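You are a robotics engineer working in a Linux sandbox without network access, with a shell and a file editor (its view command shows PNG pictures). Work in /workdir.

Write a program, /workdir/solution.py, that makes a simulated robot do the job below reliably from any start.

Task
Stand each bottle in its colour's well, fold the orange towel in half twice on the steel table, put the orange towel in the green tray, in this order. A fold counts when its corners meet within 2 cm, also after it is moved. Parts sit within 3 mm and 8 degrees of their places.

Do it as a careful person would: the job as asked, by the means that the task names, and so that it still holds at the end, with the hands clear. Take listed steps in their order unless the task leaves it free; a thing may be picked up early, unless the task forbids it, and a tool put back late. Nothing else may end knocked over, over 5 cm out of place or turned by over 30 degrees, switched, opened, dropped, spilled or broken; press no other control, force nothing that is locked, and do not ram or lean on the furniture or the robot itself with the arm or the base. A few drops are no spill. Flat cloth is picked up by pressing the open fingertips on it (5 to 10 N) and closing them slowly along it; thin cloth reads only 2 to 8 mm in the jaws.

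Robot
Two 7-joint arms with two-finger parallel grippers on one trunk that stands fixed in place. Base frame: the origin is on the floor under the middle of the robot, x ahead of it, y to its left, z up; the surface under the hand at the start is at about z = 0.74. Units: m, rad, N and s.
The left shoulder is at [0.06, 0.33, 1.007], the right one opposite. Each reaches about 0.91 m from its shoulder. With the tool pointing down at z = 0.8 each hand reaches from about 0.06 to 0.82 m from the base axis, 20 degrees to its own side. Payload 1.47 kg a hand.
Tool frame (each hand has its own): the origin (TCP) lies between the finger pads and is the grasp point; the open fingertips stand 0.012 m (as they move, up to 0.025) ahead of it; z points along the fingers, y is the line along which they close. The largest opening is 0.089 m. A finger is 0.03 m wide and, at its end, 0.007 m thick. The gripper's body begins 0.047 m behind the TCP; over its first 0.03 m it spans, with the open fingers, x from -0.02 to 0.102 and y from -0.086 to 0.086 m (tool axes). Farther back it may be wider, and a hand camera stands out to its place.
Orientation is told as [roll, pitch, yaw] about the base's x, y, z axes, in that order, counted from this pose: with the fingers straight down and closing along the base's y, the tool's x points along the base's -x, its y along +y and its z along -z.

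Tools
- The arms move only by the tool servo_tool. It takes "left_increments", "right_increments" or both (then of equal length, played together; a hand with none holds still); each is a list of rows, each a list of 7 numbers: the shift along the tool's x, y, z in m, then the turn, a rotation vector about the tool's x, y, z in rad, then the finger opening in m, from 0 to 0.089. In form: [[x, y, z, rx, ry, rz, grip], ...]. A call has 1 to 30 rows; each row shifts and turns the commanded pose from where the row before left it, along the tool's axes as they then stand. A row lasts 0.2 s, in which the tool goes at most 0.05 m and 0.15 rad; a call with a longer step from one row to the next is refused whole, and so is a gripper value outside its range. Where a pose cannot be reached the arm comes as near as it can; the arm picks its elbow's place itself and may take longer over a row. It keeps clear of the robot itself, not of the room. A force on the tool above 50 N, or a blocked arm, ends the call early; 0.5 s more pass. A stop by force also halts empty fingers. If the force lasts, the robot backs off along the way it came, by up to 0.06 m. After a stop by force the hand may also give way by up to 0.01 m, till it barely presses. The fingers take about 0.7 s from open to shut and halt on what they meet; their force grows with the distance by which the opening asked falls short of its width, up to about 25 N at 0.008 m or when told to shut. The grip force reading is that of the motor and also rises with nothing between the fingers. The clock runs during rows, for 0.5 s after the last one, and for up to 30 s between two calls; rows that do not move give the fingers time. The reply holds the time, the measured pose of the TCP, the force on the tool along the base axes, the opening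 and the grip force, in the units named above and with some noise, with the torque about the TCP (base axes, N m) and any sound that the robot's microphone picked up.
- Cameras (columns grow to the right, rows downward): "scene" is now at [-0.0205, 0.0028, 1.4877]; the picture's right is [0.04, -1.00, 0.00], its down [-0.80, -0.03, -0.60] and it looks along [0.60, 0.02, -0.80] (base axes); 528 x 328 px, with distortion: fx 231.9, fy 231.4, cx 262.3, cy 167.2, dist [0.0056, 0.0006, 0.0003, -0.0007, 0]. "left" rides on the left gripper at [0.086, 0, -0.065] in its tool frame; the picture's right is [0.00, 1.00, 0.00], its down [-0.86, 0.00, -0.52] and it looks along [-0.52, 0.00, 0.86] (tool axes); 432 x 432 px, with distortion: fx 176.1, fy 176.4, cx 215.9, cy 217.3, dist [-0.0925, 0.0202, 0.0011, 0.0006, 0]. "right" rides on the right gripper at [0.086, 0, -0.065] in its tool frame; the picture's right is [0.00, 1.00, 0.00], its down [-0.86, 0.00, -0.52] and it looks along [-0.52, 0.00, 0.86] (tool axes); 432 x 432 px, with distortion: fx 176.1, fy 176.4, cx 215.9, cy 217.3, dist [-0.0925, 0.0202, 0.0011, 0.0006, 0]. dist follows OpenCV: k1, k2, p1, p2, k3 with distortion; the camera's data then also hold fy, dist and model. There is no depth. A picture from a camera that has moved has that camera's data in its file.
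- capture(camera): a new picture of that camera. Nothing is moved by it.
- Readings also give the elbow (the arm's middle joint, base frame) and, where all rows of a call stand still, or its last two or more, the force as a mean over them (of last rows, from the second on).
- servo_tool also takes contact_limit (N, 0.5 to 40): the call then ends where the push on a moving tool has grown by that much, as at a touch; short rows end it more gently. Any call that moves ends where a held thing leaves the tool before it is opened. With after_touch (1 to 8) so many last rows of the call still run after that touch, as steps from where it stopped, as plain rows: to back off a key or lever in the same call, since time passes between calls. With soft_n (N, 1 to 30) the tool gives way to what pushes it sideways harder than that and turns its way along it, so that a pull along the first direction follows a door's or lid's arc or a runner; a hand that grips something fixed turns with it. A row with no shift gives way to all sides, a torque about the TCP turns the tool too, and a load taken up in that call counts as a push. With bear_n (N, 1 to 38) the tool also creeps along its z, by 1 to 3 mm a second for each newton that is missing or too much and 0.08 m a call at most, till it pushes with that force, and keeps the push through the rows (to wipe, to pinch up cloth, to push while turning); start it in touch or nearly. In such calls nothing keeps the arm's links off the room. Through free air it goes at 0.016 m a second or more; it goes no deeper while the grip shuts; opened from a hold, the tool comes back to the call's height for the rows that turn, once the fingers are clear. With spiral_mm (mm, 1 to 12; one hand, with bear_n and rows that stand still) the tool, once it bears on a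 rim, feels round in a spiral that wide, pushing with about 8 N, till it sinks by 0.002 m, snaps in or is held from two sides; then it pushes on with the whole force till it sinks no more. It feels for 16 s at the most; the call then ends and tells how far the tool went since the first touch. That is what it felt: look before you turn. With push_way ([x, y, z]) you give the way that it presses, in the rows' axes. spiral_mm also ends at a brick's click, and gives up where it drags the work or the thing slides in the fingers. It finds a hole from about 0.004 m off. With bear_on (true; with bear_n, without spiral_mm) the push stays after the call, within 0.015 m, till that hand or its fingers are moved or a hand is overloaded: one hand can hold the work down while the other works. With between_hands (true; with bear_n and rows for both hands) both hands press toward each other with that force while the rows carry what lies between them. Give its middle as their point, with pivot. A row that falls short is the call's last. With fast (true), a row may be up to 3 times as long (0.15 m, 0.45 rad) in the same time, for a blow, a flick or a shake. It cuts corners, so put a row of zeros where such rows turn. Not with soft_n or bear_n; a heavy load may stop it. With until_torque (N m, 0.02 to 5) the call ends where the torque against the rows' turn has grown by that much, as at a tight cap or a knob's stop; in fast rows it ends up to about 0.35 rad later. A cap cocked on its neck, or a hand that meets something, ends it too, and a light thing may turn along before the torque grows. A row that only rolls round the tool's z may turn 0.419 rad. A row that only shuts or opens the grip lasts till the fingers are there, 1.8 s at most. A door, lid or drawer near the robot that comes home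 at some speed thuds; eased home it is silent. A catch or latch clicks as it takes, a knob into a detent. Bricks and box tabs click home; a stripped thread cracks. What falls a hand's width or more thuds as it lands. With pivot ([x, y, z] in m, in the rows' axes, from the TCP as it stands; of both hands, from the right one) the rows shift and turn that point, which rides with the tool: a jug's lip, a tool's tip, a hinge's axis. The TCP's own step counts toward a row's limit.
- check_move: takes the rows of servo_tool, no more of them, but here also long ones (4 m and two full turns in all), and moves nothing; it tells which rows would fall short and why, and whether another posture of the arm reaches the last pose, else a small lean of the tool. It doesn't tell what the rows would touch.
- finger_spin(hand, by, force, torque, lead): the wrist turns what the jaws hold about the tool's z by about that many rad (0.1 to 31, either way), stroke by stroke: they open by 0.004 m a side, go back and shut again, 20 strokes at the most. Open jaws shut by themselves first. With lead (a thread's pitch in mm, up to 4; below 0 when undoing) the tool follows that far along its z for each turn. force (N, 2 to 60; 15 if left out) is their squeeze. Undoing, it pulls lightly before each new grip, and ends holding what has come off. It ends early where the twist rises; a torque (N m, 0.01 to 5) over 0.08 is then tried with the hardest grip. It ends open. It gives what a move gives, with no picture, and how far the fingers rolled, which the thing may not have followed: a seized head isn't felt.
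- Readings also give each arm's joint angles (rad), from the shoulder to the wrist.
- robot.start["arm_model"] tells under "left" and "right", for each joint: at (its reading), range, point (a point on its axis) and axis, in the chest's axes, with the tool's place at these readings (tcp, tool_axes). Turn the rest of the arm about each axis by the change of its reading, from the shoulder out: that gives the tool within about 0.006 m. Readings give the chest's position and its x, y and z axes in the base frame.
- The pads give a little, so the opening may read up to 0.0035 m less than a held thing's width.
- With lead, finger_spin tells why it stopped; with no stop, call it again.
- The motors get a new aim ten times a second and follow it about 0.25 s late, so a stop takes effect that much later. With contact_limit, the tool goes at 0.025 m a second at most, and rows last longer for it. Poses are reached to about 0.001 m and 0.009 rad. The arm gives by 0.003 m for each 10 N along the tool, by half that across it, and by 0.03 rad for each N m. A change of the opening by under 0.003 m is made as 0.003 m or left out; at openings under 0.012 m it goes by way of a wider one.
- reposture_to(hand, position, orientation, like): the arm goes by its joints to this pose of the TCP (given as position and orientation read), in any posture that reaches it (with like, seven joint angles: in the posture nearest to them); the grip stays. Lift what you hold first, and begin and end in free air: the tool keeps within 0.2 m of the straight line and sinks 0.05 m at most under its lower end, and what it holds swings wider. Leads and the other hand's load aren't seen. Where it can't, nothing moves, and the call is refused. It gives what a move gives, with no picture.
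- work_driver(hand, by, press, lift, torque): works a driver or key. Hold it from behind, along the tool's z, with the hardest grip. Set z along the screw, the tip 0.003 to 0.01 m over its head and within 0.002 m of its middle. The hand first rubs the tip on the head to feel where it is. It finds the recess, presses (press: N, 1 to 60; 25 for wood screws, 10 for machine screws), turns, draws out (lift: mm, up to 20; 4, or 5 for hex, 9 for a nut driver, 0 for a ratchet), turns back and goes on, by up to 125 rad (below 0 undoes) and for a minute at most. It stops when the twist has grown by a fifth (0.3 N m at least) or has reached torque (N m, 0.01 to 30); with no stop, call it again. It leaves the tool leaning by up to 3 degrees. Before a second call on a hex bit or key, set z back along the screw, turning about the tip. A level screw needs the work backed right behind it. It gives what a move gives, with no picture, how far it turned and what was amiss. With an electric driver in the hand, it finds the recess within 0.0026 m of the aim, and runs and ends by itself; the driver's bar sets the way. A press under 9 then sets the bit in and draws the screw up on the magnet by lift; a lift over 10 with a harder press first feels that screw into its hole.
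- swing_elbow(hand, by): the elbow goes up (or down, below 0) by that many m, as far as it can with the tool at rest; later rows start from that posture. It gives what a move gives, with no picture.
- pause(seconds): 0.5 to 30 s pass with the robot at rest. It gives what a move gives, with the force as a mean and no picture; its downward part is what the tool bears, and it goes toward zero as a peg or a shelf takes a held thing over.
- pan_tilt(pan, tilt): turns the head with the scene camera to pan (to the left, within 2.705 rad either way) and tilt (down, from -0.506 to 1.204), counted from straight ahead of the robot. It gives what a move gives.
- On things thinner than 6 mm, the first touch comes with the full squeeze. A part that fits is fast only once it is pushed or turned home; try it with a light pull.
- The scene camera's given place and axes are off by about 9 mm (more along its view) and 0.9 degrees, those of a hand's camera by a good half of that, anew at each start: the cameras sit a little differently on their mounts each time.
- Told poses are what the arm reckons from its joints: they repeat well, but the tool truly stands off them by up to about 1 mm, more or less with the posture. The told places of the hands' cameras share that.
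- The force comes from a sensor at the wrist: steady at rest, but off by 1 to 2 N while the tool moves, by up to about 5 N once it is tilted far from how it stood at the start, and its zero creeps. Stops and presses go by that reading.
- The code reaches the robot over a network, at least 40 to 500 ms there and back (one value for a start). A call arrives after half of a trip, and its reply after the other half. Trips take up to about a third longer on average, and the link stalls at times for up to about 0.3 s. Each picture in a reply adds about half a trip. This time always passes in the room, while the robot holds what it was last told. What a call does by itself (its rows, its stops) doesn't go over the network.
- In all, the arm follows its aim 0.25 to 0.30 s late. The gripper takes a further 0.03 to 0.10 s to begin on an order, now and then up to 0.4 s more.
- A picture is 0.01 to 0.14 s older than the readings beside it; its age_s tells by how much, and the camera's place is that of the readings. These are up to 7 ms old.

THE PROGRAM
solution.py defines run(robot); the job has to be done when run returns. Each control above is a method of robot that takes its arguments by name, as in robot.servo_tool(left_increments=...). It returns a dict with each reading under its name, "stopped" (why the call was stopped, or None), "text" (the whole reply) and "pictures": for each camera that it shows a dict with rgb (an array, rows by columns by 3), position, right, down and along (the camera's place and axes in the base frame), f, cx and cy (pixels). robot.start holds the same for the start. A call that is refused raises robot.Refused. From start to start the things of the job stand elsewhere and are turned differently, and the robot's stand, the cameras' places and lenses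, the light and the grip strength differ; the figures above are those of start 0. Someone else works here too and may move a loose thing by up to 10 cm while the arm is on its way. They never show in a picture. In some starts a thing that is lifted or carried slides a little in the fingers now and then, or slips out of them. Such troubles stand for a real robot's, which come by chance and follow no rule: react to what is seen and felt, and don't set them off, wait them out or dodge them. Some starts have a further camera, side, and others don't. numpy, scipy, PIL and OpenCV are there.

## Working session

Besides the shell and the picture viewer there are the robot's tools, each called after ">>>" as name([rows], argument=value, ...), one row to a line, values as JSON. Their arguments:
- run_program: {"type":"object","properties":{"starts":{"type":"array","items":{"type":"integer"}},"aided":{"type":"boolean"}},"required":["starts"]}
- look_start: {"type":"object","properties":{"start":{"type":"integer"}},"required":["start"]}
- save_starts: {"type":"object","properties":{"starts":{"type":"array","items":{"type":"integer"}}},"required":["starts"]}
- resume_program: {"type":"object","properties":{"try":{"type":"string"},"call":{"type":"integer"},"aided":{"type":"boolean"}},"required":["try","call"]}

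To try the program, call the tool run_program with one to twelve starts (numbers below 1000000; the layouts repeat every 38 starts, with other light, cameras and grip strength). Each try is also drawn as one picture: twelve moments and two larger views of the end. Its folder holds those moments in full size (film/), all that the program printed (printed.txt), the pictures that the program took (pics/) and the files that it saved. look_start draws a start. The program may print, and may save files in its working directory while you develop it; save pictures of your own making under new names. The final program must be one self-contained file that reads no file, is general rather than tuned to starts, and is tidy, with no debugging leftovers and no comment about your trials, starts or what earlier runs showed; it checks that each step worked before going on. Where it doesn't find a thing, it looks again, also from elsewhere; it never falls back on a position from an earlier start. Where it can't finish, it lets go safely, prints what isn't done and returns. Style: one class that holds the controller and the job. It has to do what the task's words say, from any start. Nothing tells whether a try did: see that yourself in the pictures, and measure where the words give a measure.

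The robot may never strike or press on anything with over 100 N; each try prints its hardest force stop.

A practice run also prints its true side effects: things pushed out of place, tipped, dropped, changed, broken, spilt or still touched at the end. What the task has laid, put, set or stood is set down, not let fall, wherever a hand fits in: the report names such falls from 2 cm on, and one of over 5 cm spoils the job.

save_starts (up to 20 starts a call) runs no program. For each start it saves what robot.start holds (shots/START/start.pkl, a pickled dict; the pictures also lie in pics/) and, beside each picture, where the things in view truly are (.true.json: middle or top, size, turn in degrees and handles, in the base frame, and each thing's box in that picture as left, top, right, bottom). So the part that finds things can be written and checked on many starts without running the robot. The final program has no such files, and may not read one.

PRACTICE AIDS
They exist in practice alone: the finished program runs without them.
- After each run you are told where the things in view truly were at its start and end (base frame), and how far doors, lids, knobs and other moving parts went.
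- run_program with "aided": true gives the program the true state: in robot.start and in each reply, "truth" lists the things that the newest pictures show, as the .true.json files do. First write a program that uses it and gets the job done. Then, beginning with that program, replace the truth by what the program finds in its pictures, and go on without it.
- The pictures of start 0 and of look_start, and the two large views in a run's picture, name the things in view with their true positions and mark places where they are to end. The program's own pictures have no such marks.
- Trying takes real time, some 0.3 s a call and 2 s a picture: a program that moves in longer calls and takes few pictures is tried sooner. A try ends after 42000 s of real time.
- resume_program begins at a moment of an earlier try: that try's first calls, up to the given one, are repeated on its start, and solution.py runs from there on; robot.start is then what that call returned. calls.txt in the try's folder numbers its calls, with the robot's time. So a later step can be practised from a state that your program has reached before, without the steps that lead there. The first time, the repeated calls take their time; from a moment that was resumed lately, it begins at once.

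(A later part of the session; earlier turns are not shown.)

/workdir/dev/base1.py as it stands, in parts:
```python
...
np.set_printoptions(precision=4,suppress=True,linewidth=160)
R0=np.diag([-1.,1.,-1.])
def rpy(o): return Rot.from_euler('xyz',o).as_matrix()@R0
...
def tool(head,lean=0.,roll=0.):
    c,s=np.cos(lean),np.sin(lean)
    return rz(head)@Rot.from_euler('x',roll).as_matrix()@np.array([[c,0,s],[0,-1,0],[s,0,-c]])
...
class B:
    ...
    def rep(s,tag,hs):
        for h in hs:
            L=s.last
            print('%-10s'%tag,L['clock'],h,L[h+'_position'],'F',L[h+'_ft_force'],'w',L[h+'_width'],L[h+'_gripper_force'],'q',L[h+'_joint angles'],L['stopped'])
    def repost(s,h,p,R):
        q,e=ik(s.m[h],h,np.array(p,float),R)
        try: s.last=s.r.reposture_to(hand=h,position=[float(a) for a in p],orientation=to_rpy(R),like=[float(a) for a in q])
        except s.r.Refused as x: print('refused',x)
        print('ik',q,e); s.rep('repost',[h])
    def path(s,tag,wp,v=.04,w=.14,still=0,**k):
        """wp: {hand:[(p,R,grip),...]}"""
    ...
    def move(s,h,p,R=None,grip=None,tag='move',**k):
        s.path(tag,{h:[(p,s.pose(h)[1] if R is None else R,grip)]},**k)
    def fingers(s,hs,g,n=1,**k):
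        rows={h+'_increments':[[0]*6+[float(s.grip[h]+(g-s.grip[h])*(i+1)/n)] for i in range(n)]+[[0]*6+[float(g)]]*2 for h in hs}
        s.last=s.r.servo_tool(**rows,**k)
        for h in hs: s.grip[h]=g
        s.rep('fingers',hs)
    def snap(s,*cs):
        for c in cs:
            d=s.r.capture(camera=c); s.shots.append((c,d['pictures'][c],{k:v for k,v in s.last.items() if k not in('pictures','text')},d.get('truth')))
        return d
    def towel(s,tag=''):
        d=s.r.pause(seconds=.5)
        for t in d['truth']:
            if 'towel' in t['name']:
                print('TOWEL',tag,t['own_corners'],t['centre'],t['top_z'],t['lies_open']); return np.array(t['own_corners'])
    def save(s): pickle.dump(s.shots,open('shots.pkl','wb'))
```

>>> run_program(starts=[36,37,23], aided=true)

```text
start 36: the program ran to its end; ended at 45 s after 26 calls; force stops 0; side effects: none; picture: runs/006_start36/film.png
truly, at the start (base frame, m): red care bottle middle [0.411, 0.267, 0.784], turned -88.0 degrees; yellow care bottle middle [0.621, 0.351, 0.779], turned 149.0 degrees; blue care bottle middle [0.441, 0.523, 0.774], turned 21.0 degrees; green care bottle middle [0.546, 0.337, 0.787], turned -125.0 degrees; white care bottle middle [0.703, 0.375, 0.777], turned -177.0 degrees; purple care bottle middle [0.587, 0.259, 0.782], turned -98.0 degrees; pink care bottle middle [0.679, 0.301, 0.772], turned -65.0 degrees; orange towel middle [0.521, -0.06, 0.741], its own corners [[0.375, -0.276, 0.741], [0.655, -0.275, 0.741], [0.66, 0.147, 0.741], [0.38, 0.147, 0.741]], 100% lying open; steel table top [0.74, -0.05, 0.74], turned -90.0 degrees; tray top [0.562, -0.415, 0.744], turned -82.0 degrees; green tray middle [0.562, -0.415, 0.755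], turned -82.0 degrees
truly, at the end (base frame, m): red care bottle middle [0.411, 0.267, 0.784], turned -88.0 degrees; yellow care bottle middle [0.621, 0.351, 0.779], turned 149.0 degrees; blue care bottle middle [0.441, 0.523, 0.774], turned 21.0 degrees; green care bottle middle [0.546, 0.337, 0.787], turned -125.0 degrees; white care bottle middle [0.703, 0.375, 0.777], turned -177.0 degrees; purple care bottle middle [0.587, 0.259, 0.782], turned -98.0 degrees; pink care bottle middle [0.679, 0.301, 0.772], turned -65.0 degrees; orange towel middle [0.525, -0.057, 0.741], its own corners [[0.396, -0.279, 0.741], [0.67, -0.262, 0.741], [0.649, 0.156, 0.741], [0.375, 0.141, 0.741]], 100% lying open; steel table top [0.74, -0.05, 0.74], turned -90.0 degrees; tray top [0.562, -0.415, 0.744], turned -82.0 degrees; green tray middle [0.562, -0.415, 0.755], turned -82.0 degrees
 15.5 left [0.5214, 0.1295, 0.7668] F [-1.4, 1.0, 8.5] w 0.03 0.8 q [0.326, 0.428, 0.084, 2.115, -0.061, 0.597, -1.114] None
fingers    15.5 right [0.5165, -0.2584, 0.766] F [0.0, 0.4, 6.4] w 0.0305 0.5 q [0.04, 0.33, 0.112, 2.278, -0.072, 0.534, 1.777] None
fingers    22.8 left [0.5222, 0.1287, 0.7667] F [0.0, -0.5, 6.8] w 0.0007 0.7 q [0.323, 0.431, 0.087, 2.11, -0.056, 0.599, -1.121] None
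fingers    22.8 right [0.5169, -0.2581, 0.7656] F [-0.5, 0.9, 6.3] w 0.0 0.7 q [0.038, 0.332, 0.113, 2.276, -0.066, 0.534, 1.77] None
fingers    24.4 left [0.5222, 0.1287, 0.7667] F [-0.1, -0.5, 6.8] w 0.0007 0.8 q [0.323, 0.431, 0.087, 2.11, -0.056, 0.599, -1.121] None
fingers    24.4 right [0.5169, -0.2581, 0.7656] F [-0.2, 0.9, 6.2] w 0.0 0.0 q [0.038, 0.332, 0.113, 2.276, -0.066, 0.534, 1.77] None
WALL pinch 144
TOWEL pinched [[0.394, -0.277, 0.741], [0.643, -0.276, 0.741], [0.646, 0.147, 0.741], [0.397, 0.146, 0.741]] [0.523, -0.061, 0.741] 0.754 0.95
lift       28.7 left [0.5175, 0.1309, 0.9148] F [-0.1, 0.5, -0.4] w 0.0005 0.1 q [0.304, 0.154, 0.113, 2.011, -0.023, 0.983, -1.141] None
lift       28.7 right [0.5131, -0.2588, 0.9159] F [0.0, -0.1, -1.2] w 0.0 0.0 q [0.033, 0.024, 0.122, 2.166, -0.002, 0.955, 1.726] None
TOWEL hang [[0.396, -0.279, 0.741], [0.67, -0.262, 0.741], [0.649, 0.156, 0.741], [0.375, 0.141, 0.741]] [0.525, -0.057, 0.741] 0.744 1.0
WALL lift 183
lay        36.1 left [0.4413, 0.1302, 0.7723] F [0.2, 0.2, -0.1] w 0.0005 0.1 q [0.34, 0.239, 0.138, 2.391, -0.07, 0.517, -1.033] None
lay        36.1 right [0.4351, -0.2585, 0.7724] F [0.1, -0.3, -0.3] w 0.0 0.0 q [0.065, 0.115, 0.119, 2.569, -0.028, 0.463, 1.775] None
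TOWEL laid [[0.396, -0.279, 0.741], [0.67, -0.262, 0.741], [0.649, 0.156, 0.741], [0.375, 0.141, 0.741]] [0.525, -0.057, 0.741] 0.744 1.0
WALL lay 205
fingers    40.5 left [0.4412, 0.13, 0.7721] F [0.1, 0.1, -0.1] w 0.0295 0.1 q [0.34, 0.239, 0.138, 2.391, -0.068, 0.518, -1.033] None
fingers    40.5 right [0.4353, -0.2586, 0.7716] F [-0.3, 0.2, -0.9] w 0.03 0.1 q [0.066, 0.119, 0.117, 2.567, -0.028, 0.461, 1.784] None
up         42.0 left [0.4394, 0.1297, 0.92] F [-0.2, 0.2, -0.4] w 0.0295 0.0 q [0.321, -0.08, 0.162, 2.274, 0.014, 0.946, -1.094] None
up         42.0 right [0.4331, -0.2585, 0.9198] F [-0.2, 0.1, -0.2] w 0.03 0.0 q [0.066, -0.248, 0.119, 2.442, 0.035, 0.941, 1.73] None
TOWEL free [[0.396, -0.279, 0.741], [0.67, -0.262, 0.741], [0.649, 0.156, 0.741], [0.375, 0.141, 0.741]] [0.525, -0.057, 0.741] 0.744 1.0
WALL free 225

start 37: the program ran to its end; ended at 42 s after 25 calls; force stops 0; side effects: none; picture: runs/006_start37/film.png
truly, at the start (base frame, m): red care bottle middle [0.381, 0.258, 0.784], turned -137.0 degrees; yellow care bottle middle [0.709, 0.294, 0.779], turned 113.0 degrees; blue care bottle middle [0.362, 0.386, 0.774], turned -8.0 degrees; green care bottle middle [0.568, 0.355, 0.787], turned -85.0 degrees; white care bottle middle [0.505, 0.244, 0.777], turned -11.0 degrees; purple care bottle middle [0.431, 0.384, 0.782], turned -92.0 degrees; pink care bottle middle [0.626, 0.334, 0.772], turned -13.0 degrees; orange towel middle [0.505, -0.056, 0.741], its own corners [[0.354, -0.269, 0.741], [0.634, -0.275, 0.741], [0.649, 0.147, 0.741], [0.369, 0.154, 0.741]], 100% lying open; steel table top [0.69, -0.05, 0.74], turned -90.0 degrees; tray top [0.587, -0.469, 0.744], turned -102.0 degrees; green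 tray middle [0.587, -0.469, 0.755], turned -102.0 degrees; leaflet middle [0.822, -0.056, 0.873], turned -90.0 degrees
truly, at the end (base frame, m): red care bottle middle [0.381, 0.258, 0.784], turned -137.0 degrees; yellow care bottle middle [0.709, 0.294, 0.779], turned 113.0 degrees; blue care bottle middle [0.362, 0.386, 0.774], turned -8.0 degrees; green care bottle middle [0.568, 0.355, 0.787], turned -85.0 degrees; white care bottle middle [0.505, 0.244, 0.777], turned -11.0 degrees; purple care bottle middle [0.431, 0.384, 0.782], turned -92.0 degrees; pink care bottle middle [0.626, 0.334, 0.772], turned -13.0 degrees; orange towel middle [0.538, -0.094, 0.745], its own corners [[0.646, -0.253, 0.763], [0.651, -0.284, 0.741], [0.598, 0.131, 0.741], [0.386, 0.054, 0.766]], 66% lying open; steel table top [0.69, -0.05, 0.74], turned -90.0 degrees; tray top [0.587, -0.469, 0.744], turned -102.0 degrees; green tray middle [0.587, -0.469, 0.755], turned -102.0 degrees; leaflet middle [0.822, -0.056, 0.873], turned -90.0 degrees
138, -0.033, 0.389, 2.801, 0.019, 0.36, 1.824] None
fingers    19.9 left [0.3817, 0.1374, 0.7661] F [-1.2, -0.5, 8.3] w 0.0 16.1 q [0.49, 0.115, 0.045, 2.599, -0.002, 0.424, -1.056] None
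fingers    19.9 right [0.3696, -0.2529, 0.7661] F [-0.8, 0.9, 9.5] w 0.0024 28.0 q [-0.136, -0.038, 0.387, 2.798, 0.042, 0.368, 1.803] None
fingers    21.6 left [0.3817, 0.1374, 0.7661] F [-1.0, -0.4, 8.2] w 0.0 16.1 q [0.49, 0.115, 0.045, 2.599, -0.002, 0.424, -1.056] None
fingers    21.6 right [0.3696, -0.2529, 0.7661] F [-0.7, 0.7, 9.4] w 0.0024 27.9 q [-0.136, -0.038, 0.387, 2.798, 0.042, 0.368, 1.803] None
WALL pinch 106
TOWEL pinched [[0.369, -0.266, 0.741], [0.616, -0.277, 0.741], [0.635, 0.145, 0.741], [0.376, 0.143, 0.741]] [0.491, -0.057, 0.741] 0.755 0.99
arc1       25.7 left [0.3898, 0.1398, 0.796] F [0.0, -0.2, 0.1] w 0.0 16.3 q [0.483, 0.038, 0.04, 2.569, -0.009, 0.536, -1.061] stopped in row 3 (left hand): the held thing left the tool; the commanded pose is now the measured one
arc1       25.7 right [0.3748, -0.2556, 0.7964] F [-0.3, -0.4, -0.1] w 0.0024 27.9 q [-0.126, -0.14, 0.379, 2.759, 0.093, 0.522, 1.766] stopped in row 3 (left hand): the held thing left the tool; the commanded pose is now the measured one
TOWEL mid [[0.374, -0.269, 0.771], [0.613, -0.283, 0.741], [0.633, 0.139, 0.741], [0.357, 0.143, 0.741]] [0.489, -0.063, 0.743] 0.785 1.0
WALL mid 176
arc2       32.7 left [0.6285, 0.1322, 0.7769] F [0.6, 0.2, 0.4] w 0.0 15.8 q [0.337, 0.675, 0.0, 1.655, -0.003, 0.812, -1.255] None
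arc2       32.7 right [0.6142, -0.259, 0.776] F [-0.1, 0.1, 0.8] w 0.0024 28.2 q [-0.096, 0.565, 0.244, 1.868, -0.194, 0.728, 1.854] None
TOWEL end [[0.613, -0.272, 0.751], [0.649, -0.285, 0.741], [0.598, 0.13, 0.741], [0.387, 0.054, 0.766]] [0.538, -0.095, 0.745] 0.766 0.66
WALL end 238
fingers    37.2 left [0.6263, 0.1328, 0.7758] F [-4.1, 0.5, 1.2] w 0.0296 0.1 q [0.33, 0.67, 0.005, 1.665, 0.003, 0.806, -1.262] None
fingers    37.2 right [0.6139, -0.259, 0.776] F [0.1, -0.1, 0.0] w 0.0296 0.1 q [-0.096, 0.565, 0.244, 1.868, -0.194, 0.73, 1.854] None
up         39.0 left [0.6301, 0.1321, 0.9196] F [0.4, -0.2, -1.0] w 0.03 0.1 q [0.325, 0.49, 0.014, 1.517, -0.009, 1.136, -1.253] None
up         39.0 right [0.6154, -0.2596, 0.9194] F [0.0, 0.0, -0.3] w 0.0296 0.0 q [-0.145, 0.356, 0.312, 1.737, -0.119, 1.072, 1.796] None
TOWEL free [[0.646, -0.253, 0.763], [0.651, -0.284, 0.741], [0.598, 0.131, 0.741], [0.386, 0.054, 0.766]] [0.538, -0.094, 0.745] 0.766 0.66
WALL free 278

start 23: the program ran to its end; ended at 38 s after 25 calls; force stops 0; side effects: none; picture: runs/006_start23/film.png
truly, at the start (base frame, m): red care bottle middle [0.412, 0.293, 0.784], turned 102.0 degrees; yellow care bottle middle [0.37, 0.234, 0.779], turned -77.0 degrees; blue care bottle middle [0.543, 0.306, 0.774], turned -85.0 degrees; green care bottle middle [0.575, 0.234, 0.787], turned -86.0 degrees; white care bottle middle [0.647, 0.231, 0.777], turned 102.0 degrees; purple care bottle middle [0.658, 0.178, 0.782], turned 89.0 degrees; pink care bottle middle [0.499, 0.465, 0.772], turned -121.0 degrees; orange towel middle [0.502, -0.09, 0.741], its own corners [[0.346, -0.299, 0.741], [0.626, -0.311, 0.741], [0.651, 0.11, 0.741], [0.371, 0.123, 0.741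]], 100% lying open; steel table top [0.69, -0.1, 0.74], turned -90.0 degrees; tray top [0.551, -0.477, 0.744], turned -111.0 degrees
truly, at the end (base frame, m): red care bottle middle [0.412, 0.293, 0.784], turned 102.0 degrees; yellow care bottle middle [0.37, 0.234, 0.779], turned -77.0 degrees; blue care bottle middle [0.543, 0.306, 0.774], turned -85.0 degrees; green care bottle middle [0.575, 0.234, 0.787], turned -86.0 degrees; white care bottle middle [0.647, 0.231, 0.777], turned 102.0 degrees; purple care bottle middle [0.658, 0.178, 0.782], turned 89.0 degrees; pink care bottle middle [0.499, 0.465, 0.772], turned -121.0 degrees; orange towel middle [0.55, -0.059, 0.745], its own corners [[0.348, -0.184, 0.741], [0.602, -0.279, 0.741], [0.652, 0.139, 0.741], [0.63, 0.101, 0.744]], 61% lying open; steel table top [0.69, -0.1, 0.74], turned -90.0 degrees; tray top [0.551, -0.477, 0.744], turned -111.0 degrees; leaflet middle [0.861, -0.006, 0.873], turned -101.0 degrees; green tray middle [0.551, -0.477, 0.755], turned -111.0 degrees
404 0.8 q [0.094, -0.066, 0.047, 2.84, 0.014, 0.361, 0.176] None
fingers    17.7 left [0.3881, 0.1076, 0.7664] F [-0.4, -1.6, 7.5] w 0.0028 26.5 q [0.346, 0.171, 0.237, 2.525, -0.089, 0.445, 0.62] None
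fingers    17.7 right [0.3636, -0.2878, 0.766] F [-1.1, 1.4, 7.3] w 0.0 18.9 q [0.093, -0.068, 0.045, 2.838, 0.016, 0.367, 0.178] None
fingers    19.3 left [0.3881, 0.1076, 0.7664] F [-0.5, -1.7, 7.4] w 0.0028 26.8 q [0.346, 0.171, 0.237, 2.525, -0.089, 0.445, 0.62] None
fingers    19.3 right [0.3636, -0.2878, 0.766] F [-1.1, 1.4, 7.2] w 0.0 18.6 q [0.093, -0.068, 0.045, 2.838, 0.016, 0.367, 0.178] None
WALL pinch 104
TOWEL pinched [[0.35, -0.29, 0.74], [0.625, -0.298, 0.741], [0.639, 0.124, 0.741], [0.382, 0.108, 0.741]] [0.498, -0.08, 0.741] 0.757 1.0
arc1       22.7 left [0.3909, 0.1117, 0.7928] F [0.1, 0.1, 0.0] w 0.0024 25.0 q [0.332, 0.096, 0.248, 2.506, -0.047, 0.552, 0.571] stopped in row 3 (right hand): the held thing left the tool; the commanded pose is now the measured one
arc1       22.7 right [0.3681, -0.2875, 0.7935] F [0.2, 0.2, -0.3] w 0.0 19.1 q [0.094, -0.166, 0.049, 2.812, 0.005, 0.492, 0.183] stopped in row 3 (right hand): the held thing left the tool; the commanded pose is now the measured one
TOWEL mid [[0.336, -0.272, 0.741], [0.615, -0.286, 0.741], [0.635, 0.136, 0.741], [0.384, 0.113, 0.768]] [0.491, -0.066, 0.742] 0.784 0.99
WALL mid 164
arc2       29.1 left [0.6285, 0.0867, 0.7756] F [-3.6, 0.5, 0.8] w 0.0024 24.9 q [0.291, 0.737, 0.143, 1.557, -0.133, 0.86, 0.436] None
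arc2       29.1 right [0.6068, -0.2856, 0.7757] F [0.0, 0.2, -0.1] w 0.0 19.9 q [0.065, 0.524, 0.019, 1.916, -0.024, 0.698, 0.145] None
TOWEL end [[0.349, -0.184, 0.741], [0.602, -0.279, 0.741], [0.65, 0.139, 0.742], [0.623, 0.088, 0.749]] [0.55, -0.059, 0.745] 0.767 0.61
WALL end 223
fingers    33.2 left [0.6295, 0.086, 0.7763] F [-0.2, 0.2, 0.1] w 0.0304 0.0 q [0.291, 0.738, 0.143, 1.553, -0.133, 0.862, 0.436] None
fingers    33.2 right [0.6064, -0.2856, 0.7756] F [-0.1, 0.2, -0.1] w 0.03 0.0 q [0.058, 0.522, 0.024, 1.922, -0.014, 0.695, 0.136] None
up         35.0 left [0.63, 0.0868, 0.9198] F [-0.2, -0.1, 0.5] w 0.0304 0.0 q [0.281, 0.555, 0.164, 1.422, -0.089, 1.169, 0.415] None
up         35.0 right [0.6081, -0.2841, 0.9202] F [0.0, 0.1, 0.1] w 0.03 0.0 q [0.063, 0.309, 0.026, 1.782, -0.014, 1.052, 0.138] None
TOWEL free [[0.348, -0.184, 0.741], [0.602, -0.279, 0.741], [0.652, 0.139, 0.741], [0.63, 0.101, 0.744]] [0.55, -0.059, 0.745] 0.772 0.61
WALL free 256
```

```bash
cd /workdir; for r in $(ls -d runs/* | tail -3); do echo $r; cut -c1-130 $r/printed.txt | sed 's/ q \[.*//' ; done
```

```text
runs/006_start23
TOWEL  [[0.346, -0.299, 0.741], [0.626, -0.311, 0.741], [0.651, 0.11, 0.741], [0.371, 0.123, 0.741]] [0.502, -0.09, 0.741] 0.742 1
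variant 2 [ 0.4985 -0.0943  0.741 ]
ik [ 0.077  -0.2833  0.      2.2375  0.0001  1.1874  0.077 ] 9.19042319337786e-06
repost     5.2 right [0.4503, -0.3002, 1.0] F [-0.4, 0.4, 0.0] w 0.0888 0.0
ik [ 0.2023 -0.2596 -0.      2.2155  0.0001  1.1858  0.2023] 6.8543449255154305e-06
repost     8.6 left [0.4501, 0.2493, 0.9999] F [0.3, 0.1, 0.0] w 0.0888 0.0
WALL repost 24
above      11.2 left [0.3851, 0.1108, 0.783] F [-0.1, 0.2, 0.2] w 0.04 0.0
above      11.2 right [0.3604, -0.2877, 0.7821] F [-0.4, 0.1, 0.0] w 0.0396 0.2
down       12.4 left [0.3856, 0.1101, 0.7684] F [0.2, 0.0, 0.0] w 0.04 0.1
down       12.4 right [0.3618, -0.2882, 0.7686] F [0.3, 0.0, -0.2] w 0.0396 0.1
fingers    14.1 left [0.3872, 0.1083, 0.7645] F [-0.9, -0.6, 6.9] w 0.0404 1.6
fingers    14.1 right [0.3632, -0.2874, 0.7652] F [-0.9, 0.7, 7.8] w 0.0404 0.8
fingers    17.7 left [0.3881, 0.1076, 0.7664] F [-0.4, -1.6, 7.5] w 0.0028 26.5
fingers    17.7 right [0.3636, -0.2878, 0.766] F [-1.1, 1.4, 7.3] w 0.0 18.9
fingers    19.3 left [0.3881, 0.1076, 0.7664] F [-0.5, -1.7, 7.4] w 0.0028 26.8
fingers    19.3 right [0.3636, -0.2878, 0.766] F [-1.1, 1.4, 7.2] w 0.0 18.6
WALL pinch 104
TOWEL pinched [[0.35, -0.29, 0.74], [0.625, -0.298, 0.741], [0.639, 0.124, 0.741], [0.382, 0.108, 0.741]] [0.498, -0.08, 0.741] 0.
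arc1       22.7 left [0.3909, 0.1117, 0.7928] F [0.1, 0.1, 0.0] w 0.0024 25.0
arc1       22.7 right [0.3681, -0.2875, 0.7935] F [0.2, 0.2, -0.3] w 0.0 19.1
TOWEL mid [[0.336, -0.272, 0.741], [0.615, -0.286, 0.741], [0.635, 0.136, 0.741], [0.384, 0.113, 0.768]] [0.491, -0.066, 0.742] 0.
WALL mid 164
arc2       29.1 left [0.6285, 0.0867, 0.7756] F [-3.6, 0.5, 0.8] w 0.0024 24.9
arc2       29.1 right [0.6068, -0.2856, 0.7757] F [0.0, 0.2, -0.1] w 0.0 19.9
TOWEL end [[0.349, -0.184, 0.741], [0.602, -0.279, 0.741], [0.65, 0.139, 0.742], [0.623, 0.088, 0.749]] [0.55, -0.059, 0.745] 0.76
WALL end 223
fingers    33.2 left [0.6295, 0.086, 0.7763] F [-0.2, 0.2, 0.1] w 0.0304 0.0
fingers    33.2 right [0.6064, -0.2856, 0.7756] F [-0.1, 0.2, -0.1] w 0.03 0.0
up         35.0 left [0.63, 0.0868, 0.9198] F [-0.2, -0.1, 0.5] w 0.0304 0.0
up         35.0 right [0.6081, -0.2841, 0.9202] F [0.0, 0.1, 0.1] w 0.03 0.0
TOWEL free [[0.348, -0.184, 0.741], [0.602, -0.279, 0.741], [0.652, 0.139, 0.741], [0.63, 0.101, 0.744]] [0.55, -0.059, 0.745] 0.7
WALL free 256
runs/006_start36
TOWEL  [[0.375, -0.276, 0.741], [0.655, -0.275, 0.741], [0.66, 0.147, 0.741], [0.38, 0.147, 0.741]] [0.521, -0.06, 0.741] 0.742 1.
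variant 0 [ 0.5175 -0.0643  0.741 ]
ik [ 0.077  -0.2831  0.      2.2372  0.      1.1875  0.0769] 9.092334930499786e-06
repost     5.2 right [0.4503, -0.2999, 0.9998] F [0.1, 0.1, -0.7] w 0.0888 0.0
ik [ 0.2024 -0.2592  0.      2.2153  0.      1.1854  0.2024] 6.8197213923022686e-06
repost     8.4 left [0.4502, 0.25, 1.0001] F [-0.1, 0.1, -0.1] w 0.0888 0.0
WALL repost 27
above      12.8 left [0.5202, 0.1294, 0.7839] F [0.1, 0.0, -0.2] w 0.03 0.1
above      12.8 right [0.5154, -0.2588, 0.7837] F [-0.2, 0.1, -0.5] w 0.0305 0.1
down       13.9 left [0.5208, 0.1305, 0.7688] F [0.3, 0.1, 0.0] w 0.03 0.1
down       13.9 right [0.5143, -0.259, 0.7688] F [-0.1, -0.1, -0.2] w 0.0305 0.0
fingers    15.5 left [0.5214, 0.1295, 0.7668] F [-1.4, 1.0, 8.5] w 0.03 0.8
fingers    15.5 right [0.5165, -0.2584, 0.766] F [0.0, 0.4, 6.4] w 0.0305 0.5
fingers    22.8 left [0.5222, 0.1287, 0.7667] F [0.0, -0.5, 6.8] w 0.0007 0.7
fingers    22.8 right [0.5169, -0.2581, 0.7656] F [-0.5, 0.9, 6.3] w 0.0 0.7
fingers    24.4 left [0.5222, 0.1287, 0.7667] F [-0.1, -0.5, 6.8] w 0.0007 0.8
fingers    24.4 right [0.5169, -0.2581, 0.7656] F [-0.2, 0.9, 6.2] w 0.0 0.0
WALL pinch 144
TOWEL pinched [[0.394, -0.277, 0.741], [0.643, -0.276, 0.741], [0.646, 0.147, 0.741], [0.397, 0.146, 0.741]] [0.523, -0.061, 0.741
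lift       28.7 left [0.5175, 0.1309, 0.9148] F [-0.1, 0.5, -0.4] w 0.0005 0.1
lift       28.7 right [0.5131, -0.2588, 0.9159] F [0.0, -0.1, -1.2] w 0.0 0.0
TOWEL hang [[0.396, -0.279, 0.741], [0.67, -0.262, 0.741], [0.649, 0.156, 0.741], [0.375, 0.141, 0.741]] [0.525, -0.057, 0.741] 0.
WALL lift 183
lay        36.1 left [0.4413, 0.1302, 0.7723] F [0.2, 0.2, -0.1] w 0.0005 0.1
lay        36.1 right [0.4351, -0.2585, 0.7724] F [0.1, -0.3, -0.3] w 0.0 0.0
TOWEL laid [[0.396, -0.279, 0.741], [0.67, -0.262, 0.741], [0.649, 0.156, 0.741], [0.375, 0.141, 0.741]] [0.525, -0.057, 0.741] 0.
WALL lay 205
fingers    40.5 left [0.4412, 0.13, 0.7721] F [0.1, 0.1, -0.1] w 0.0295 0.1
fingers    40.5 right [0.4353, -0.2586, 0.7716] F [-0.3, 0.2, -0.9] w 0.03 0.1
up         42.0 left [0.4394, 0.1297, 0.92] F [-0.2, 0.2, -0.4] w 0.0295 0.0
up         42.0 right [0.4331, -0.2585, 0.9198] F [-0.2, 0.1, -0.2] w 0.03 0.0
TOWEL free [[0.396, -0.279, 0.741], [0.67, -0.262, 0.741], [0.649, 0.156, 0.741], [0.375, 0.141, 0.741]] [0.525, -0.057, 0.741] 0.
WALL free 225
runs/006_start37
TOWEL  [[0.354, -0.269, 0.741], [0.634, -0.275, 0.741], [0.649, 0.147, 0.741], [0.369, 0.154, 0.741]] [0.505, -0.056, 0.741] 0.742
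variant 1 [ 0.5015 -0.0608  0.741 ]
ik [ 0.0769 -0.283   0.      2.2373  0.0001  1.1873  0.0769] 9.12049656360003e-06
repost     5.2 right [0.4498, -0.3, 1.0] F [0.1, 0.1, 0.4] w 0.0888 0.0
ik [ 0.2026 -0.2594  0.      2.2153 -0.0002  1.1858  0.2026] 6.815132450353833e-06
repost     9.1 left [0.4505, 0.2503, 0.9994] F [0.1, -0.1, 0.2] w 0.0888 0.1
WALL repost 28
above      12.8 left [0.38, 0.1391, 0.7841] F [0.3, -0.1, 0.3] w 0.0404 0.1
above      12.8 right [0.3656, -0.2548, 0.7826] F [-0.6, -0.2, -0.2] w 0.0404 0.1
down       14.4 left [0.3809, 0.1391, 0.7673] F [0.2, -0.2, 0.2] w 0.0404 0.0
down       14.4 right [0.3665, -0.2539, 0.7681] F [0.0, -0.2, 0.3] w 0.0404 0.1
fingers    16.1 left [0.3822, 0.1383, 0.7649] F [0.7, 1.0, 6.5] w 0.0408 0.9
fingers    16.1 right [0.3692, -0.2538, 0.7643] F [0.3, -0.8, 6.8] w 0.0408 1.0
fingers    19.9 left [0.3817, 0.1374, 0.7661] F [-1.2, -0.5, 8.3] w 0.0 16.1
fingers    19.9 right [0.3696, -0.2529, 0.7661] F [-0.8, 0.9, 9.5] w 0.0024 28.0
fingers    21.6 left [0.3817, 0.1374, 0.7661] F [-1.0, -0.4, 8.2] w 0.0 16.1
fingers    21.6 right [0.3696, -0.2529, 0.7661] F [-0.7, 0.7, 9.4] w 0.0024 27.9
WALL pinch 106
TOWEL pinched [[0.369, -0.266, 0.741], [0.616, -0.277, 0.741], [0.635, 0.145, 0.741], [0.376, 0.143, 0.741]] [0.491, -0.057, 0.741
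arc1       25.7 left [0.3898, 0.1398, 0.796] F [0.0, -0.2, 0.1] w 0.0 16.3
arc1       25.7 right [0.3748, -0.2556, 0.7964] F [-0.3, -0.4, -0.1] w 0.0024 27.9
TOWEL mid [[0.374, -0.269, 0.771], [0.613, -0.283, 0.741], [0.633, 0.139, 0.741], [0.357, 0.143, 0.741]] [0.489, -0.063, 0.743] 0.
WALL mid 176
arc2       32.7 left [0.6285, 0.1322, 0.7769] F [0.6, 0.2, 0.4] w 0.0 15.8
arc2       32.7 right [0.6142, -0.259, 0.776] F [-0.1, 0.1, 0.8] w 0.0024 28.2
TOWEL end [[0.613, -0.272, 0.751], [0.649, -0.285, 0.741], [0.598, 0.13, 0.741], [0.387, 0.054, 0.766]] [0.538, -0.095, 0.745] 0.7
WALL end 238
fingers    37.2 left [0.6263, 0.1328, 0.7758] F [-4.1, 0.5, 1.2] w 0.0296 0.1
fingers    37.2 right [0.6139, -0.259, 0.776] F [0.1, -0.1, 0.0] w 0.0296 0.1
up         39.0 left [0.6301, 0.1321, 0.9196] F [0.4, -0.2, -1.0] w 0.03 0.1
up         39.0 right [0.6154, -0.2596, 0.9194] F [0.0, 0.0, -0.3] w 0.0296 0.0
TOWEL free [[0.646, -0.253, 0.763], [0.651, -0.284, 0.741], [0.598, 0.131, 0.741], [0.386, 0.054, 0.766]] [0.538, -0.094, 0.745] 0
WALL free 278
```

```bash
cd /workdir; cat > dev/show.py <<'E'
import pickle,numpy as np,cv2,sys,glob
# usage: show.py cols run_start[:sel] ...
cols=int(sys.argv[1]); W=min(864,1728//cols); ims=[]
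for arg in sys.argv[2:]:
    rs,_,sel=arg.partition('=')
    r,_,st=rs.partition('_')
    run=sorted(glob.glob(f'/workdir/runs/{int(r):03d}_*'+(f'start{st}' if st else '')))[0]
    num=lambda f:int(f.split('/')[-1].split('_')[0])
    fs=[f for f in sorted(glob.glob(run+'/pics/*.png'),key=lambda f:(num(f),f)) if num(f)]
    if not sel: pass
    elif ':' in sel: fs=fs[slice(*[int(a) if a else None for a in sel.split(':')])]
    else: fs=[f for f in fs if num(f) in map(int,sel.split(','))]
    for f in fs:
        im=cv2.imread(f)
        if im.shape[0]!=im.shape[1]: im=im[20:260,150:390]
        im=cv2.resize(im,(W,W),interpolation=cv2.INTER_CUBIC if W>im.shape[0] else cv2.INTER_AREA)
        cv2.putText(im,st+':'+f.split('/')[-1][:-4],(5,W-8),0,0.6,(255,0,0),2); ims.append(im)
while len(ims)%cols: ims.append(np.zeros_like(ims[0]))
cv2.imwrite('/workdir/dev/a.png',np.vstack([np.hstack(ims[i:i+cols]) for i in range(0,len(ims),cols)]))
E
python3 dev/show.py 6 6_37 6_23
```

```text
(no output)
```

View /workdir/dev/a.png

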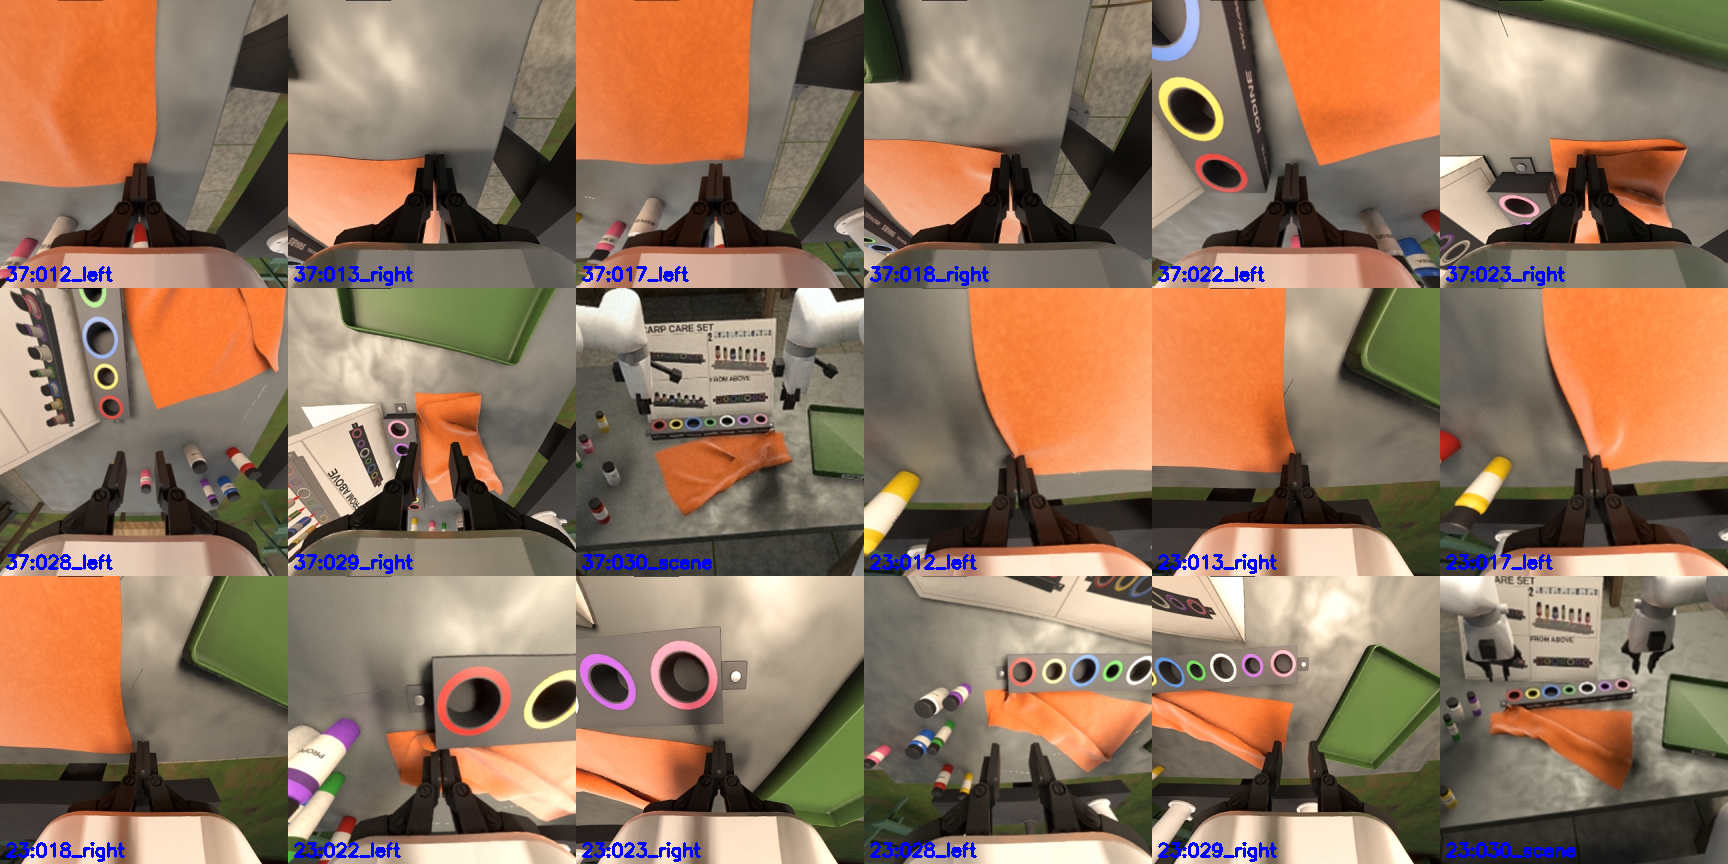

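```bash
cd /workdir && python3 - <<'E'
s=open('dev/base1.py').read()
s=s.replace("R0=np.diag","LOG=open('log.txt','w')\ndef print(*a): LOG.write(' '.join(map(str,a))+'\\n'); LOG.flush()\nR0=np.diag",1)
s=s.replace("""                print('TOWEL',tag,t['own_corners'],t['centre'],t['top_z'],t['lies_open']); return np.array(t['own_corners'])""",
"""                C=np.array(t['own_corners']); D=np.linalg.norm(C[:,None]-C[None],axis=2)
                print('TOWEL',tag,str(t['own_corners']).replace('0.','.').replace(' ',''),t['top_z'],t['lies_open'],'d',np.round(np.sort(D[np.triu_indices(4,1)])*1000).astype(int)); return C""")
open('dev/base1.py','w').write(s)
E
cat > dev/cloth1.py <<'E'
def frame(C):
    c=C.mean(0); idx={}
    for i,p in enumerate(C): idx[('F' if p[0]>c[0] else 'N')+('L' if p[1]>c[1] else 'R')]=i
    K={k:C[i].copy() for k,i in idx.items()}
    u=K['FL']+K['FR']-K['NL']-K['NR']; u[2]=0; u/=np.linalg.norm(u); v=np.cross([0,0,1],u)
    return K,idx,u,v,np.arctan2(u[1],u[0])
def at(p,z): return np.array([p[0],p[1],z])
def tipz(w): return .74+np.interp(w,[0,.02,.04,.06,.089],[.025,.0245,.023,.020,.012])
def pinch(b,T,w,F=7,step=.007):
    b.path('above',{h:[(at(p,.86),R,w),(at(p,tipz(w)+.03),R,w)] for h,(p,R) in T.items()})
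    b.path('down',{h:[(at(p,tipz(w)+.008),R,w)] for h,(p,R) in T.items()},v=.012)
    b.fingers(list(T),w,n=2,bear_n=F)
    ws=list(np.linspace(w,.013,int(np.ceil((w-.013)/step))+1)[1:])+[0,0,0]
    b.last=b.r.servo_tool(**{h+'_increments':[[0]*6+[float(x)] for x in ws] for h in T},bear_n=F)
    for h in T: b.grip[h]=0
    b.rep('shut',T)
def hangfold(b,T,w,L,d,shift,zend=.774,F=7,cams=('scene',),floor=0.,drag=.02):
    """shift: where the ridge ends, from where it was pinched"""
    pinch(b,T,w,F); b.towel('pinched')
    H=.74+.025+L-w/2+floor
    b.path('lift',{h:[(at(p,H+.015+(.03 if floor else 0)),R,None)] for h,(p,R) in T.items()},v=.02); b.snap(*cams); b.towel('hang')
    n=H-zend-floor
    S={h:p+shift-d*(n+drag) for h,(p,R) in T.items()}
    b.path('over',{h:[(at(S[h]-d*.01,H+.015+(.03 if floor else 0)),R,None)] for h,(p,R) in T.items()},v=.015,still=3)
    b.path('lay',{h:[(at(S[h]-d*.01,H+.005),R,None),(at(S[h]+d*(drag+.02),H-.02),R,None),(at(p+shift,zend+floor),R,None)] for h,(p,R) in T.items()},v=.012); b.snap(*cams); b.towel('laid')
    b.fingers(list(T),.025)
    b.path('up',{h:[(at(p+shift+d*.015,zend+floor+.01),R,None),(at(p+shift+d*.015,.92),R,None)] for h,(p,R) in T.items()})
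    b.snap(*cams); return b.towel('free')
T0=time.time()
def wall(tag): print('WALL',tag,round(time.time()-T0))
E
cat dev/base1.py dev/cloth1.py > solution.py; cat >> solution.py <<'E'
def run(robot):
    b=B(robot)
    C=b.towel(); c=C.mean(0); K,idx,u,v,a=frame(C)
    tray=[t for t in robot.start['truth'] if t['name']=='tray'][0]
    var=int(np.argmin([np.hypot(c[0]-x,c[1]-y) for x,y in [(.5175,-.064),(.501,-.061),(.4985,-.094),(.506,-.06),(.477,-.111),(.597,-.06)]])); print('variant',var,c)
    b.repost('right',[.45,-.3,1.0],tool(0))
    b.repost('left',[.45,.25,1.0],tool(0)); wall('repost')
    w1,w2,w3=[(.03,.04,.04),(.04,.05,.05),(.05,.06,.06),(.03,.03,.03),(.04,.05,.05),(.03,.04,.04)][var]
    if var<4:
        T={'left':((K['NL']+K['FL'])/2-v*.017,tool(a-np.pi/2)),'right':((K['NR']+K['FR'])/2+v*.017,tool(a+np.pi/2))}
        C=hangfold(b,T,w1,.14,-u,-u*.08,cams=('scene','right')); wall('fold1')
        b.move('left',[.45,.3,1.0],tool(0))
        e=C.mean(0); p=e-u*.067
        b.move('right',at(p,.92),tool(a))
        b.move('left',at(p+v*.33,.92),tool(np.pi/2,-.6))
        C=hangfold(b,{'right':(p,tool(a))},w2,.21,-v,-v*.1,cams=('scene','left'),zend=.777); wall('fold2')
        p=p-v*.1
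        p=C.mean(0)-u*.065; p=p-v*(.205-w3/2-.012)
        R=tool(a)
    else:
        T={'left':((K['NL']+K['NR'])/2+u*.017,tool(a-np.pi)),'right':((K['FL']+K['FR'])/2-u*.025,tool(a))}
        b.move('left',[.36,.15,1.0],tool(-np.pi/2-.3))
        C=hangfold(b,T,w1,.21,-v,-v*.1-u*.01,cams=('scene','right')); wall('fold1')
        e=C.mean(0)
        b.path('mid',{'left':[(at(e+v*.03-u*.1,.95),tool(-np.pi/2),None)],'right':[(at(e-v*.25+u*.05,.95),tool(-np.pi/2+.3),None)]})
        T={'left':(e-v*.02,tool(a-np.pi/2)),'right':(e-v*.185,tool(a-np.pi/2))}
        T['left']=(e-v*.02,tool(a+np.pi/2))
        b.move('left',at(e+v*.03,.97),tool(0)); b.move('left',at(e+v*.03,.97),tool(np.pi/2))
        C=hangfold(b,T,w2,.14,-u,-u*.08,cams=('scene','left'),zend=.777); wall('fold2')
        b.move('left',at(e+v*.25,.92),tool(np.pi/2,-.6))
        p=C.mean(0)-u*.065; p=p-v*(.205-w3/2-.012); R=tool(a)
        b.move('right',at(p,.92),R)
    b.move('right',at(p+v*.09,.92),tool(a,.3)); b.snap('right')
    ty=np.radians(tray['yaw']+90); tu=np.array([np.cos(ty),np.sin(ty),0]); tc=np.array(tray['top'])
    pinch(b,{'right':(p,R)},w3); b.snap('left'); b.towel('pinched3')
    H=.74+.025+.2-w3+.004
    b.move('right',at(p+v*.1,H+.05),R,v=.015); b.snap('left','scene'); b.towel('hang3')
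    R2=tool(ty+np.pi/2) # tool y along the tray
    d=-tu; E=tc+d*.07; n=H-.783
    b.move('right',at(E-d*(n+.02),H+.05),R2,v=.015,w=.06,still=3)
    b.path('lay',{'right':[(at(E-d*(n+.02),H+.005),R2,None),(at(E-d*(n-.02),H-.02),R2,None),(at(E,.783),R2,None)]},v=.012); b.snap('scene'); b.towel('laid3')
    b.fingers(['right'],w3)
    b.move('right',at(E,.92),R2); b.move('right',at(tc,.92),tool(ty+np.pi/2,.3)); b.snap('right','scene'); b.towel('free3'); wall('end')
    b.save()
E
```

```text
(no output)
```

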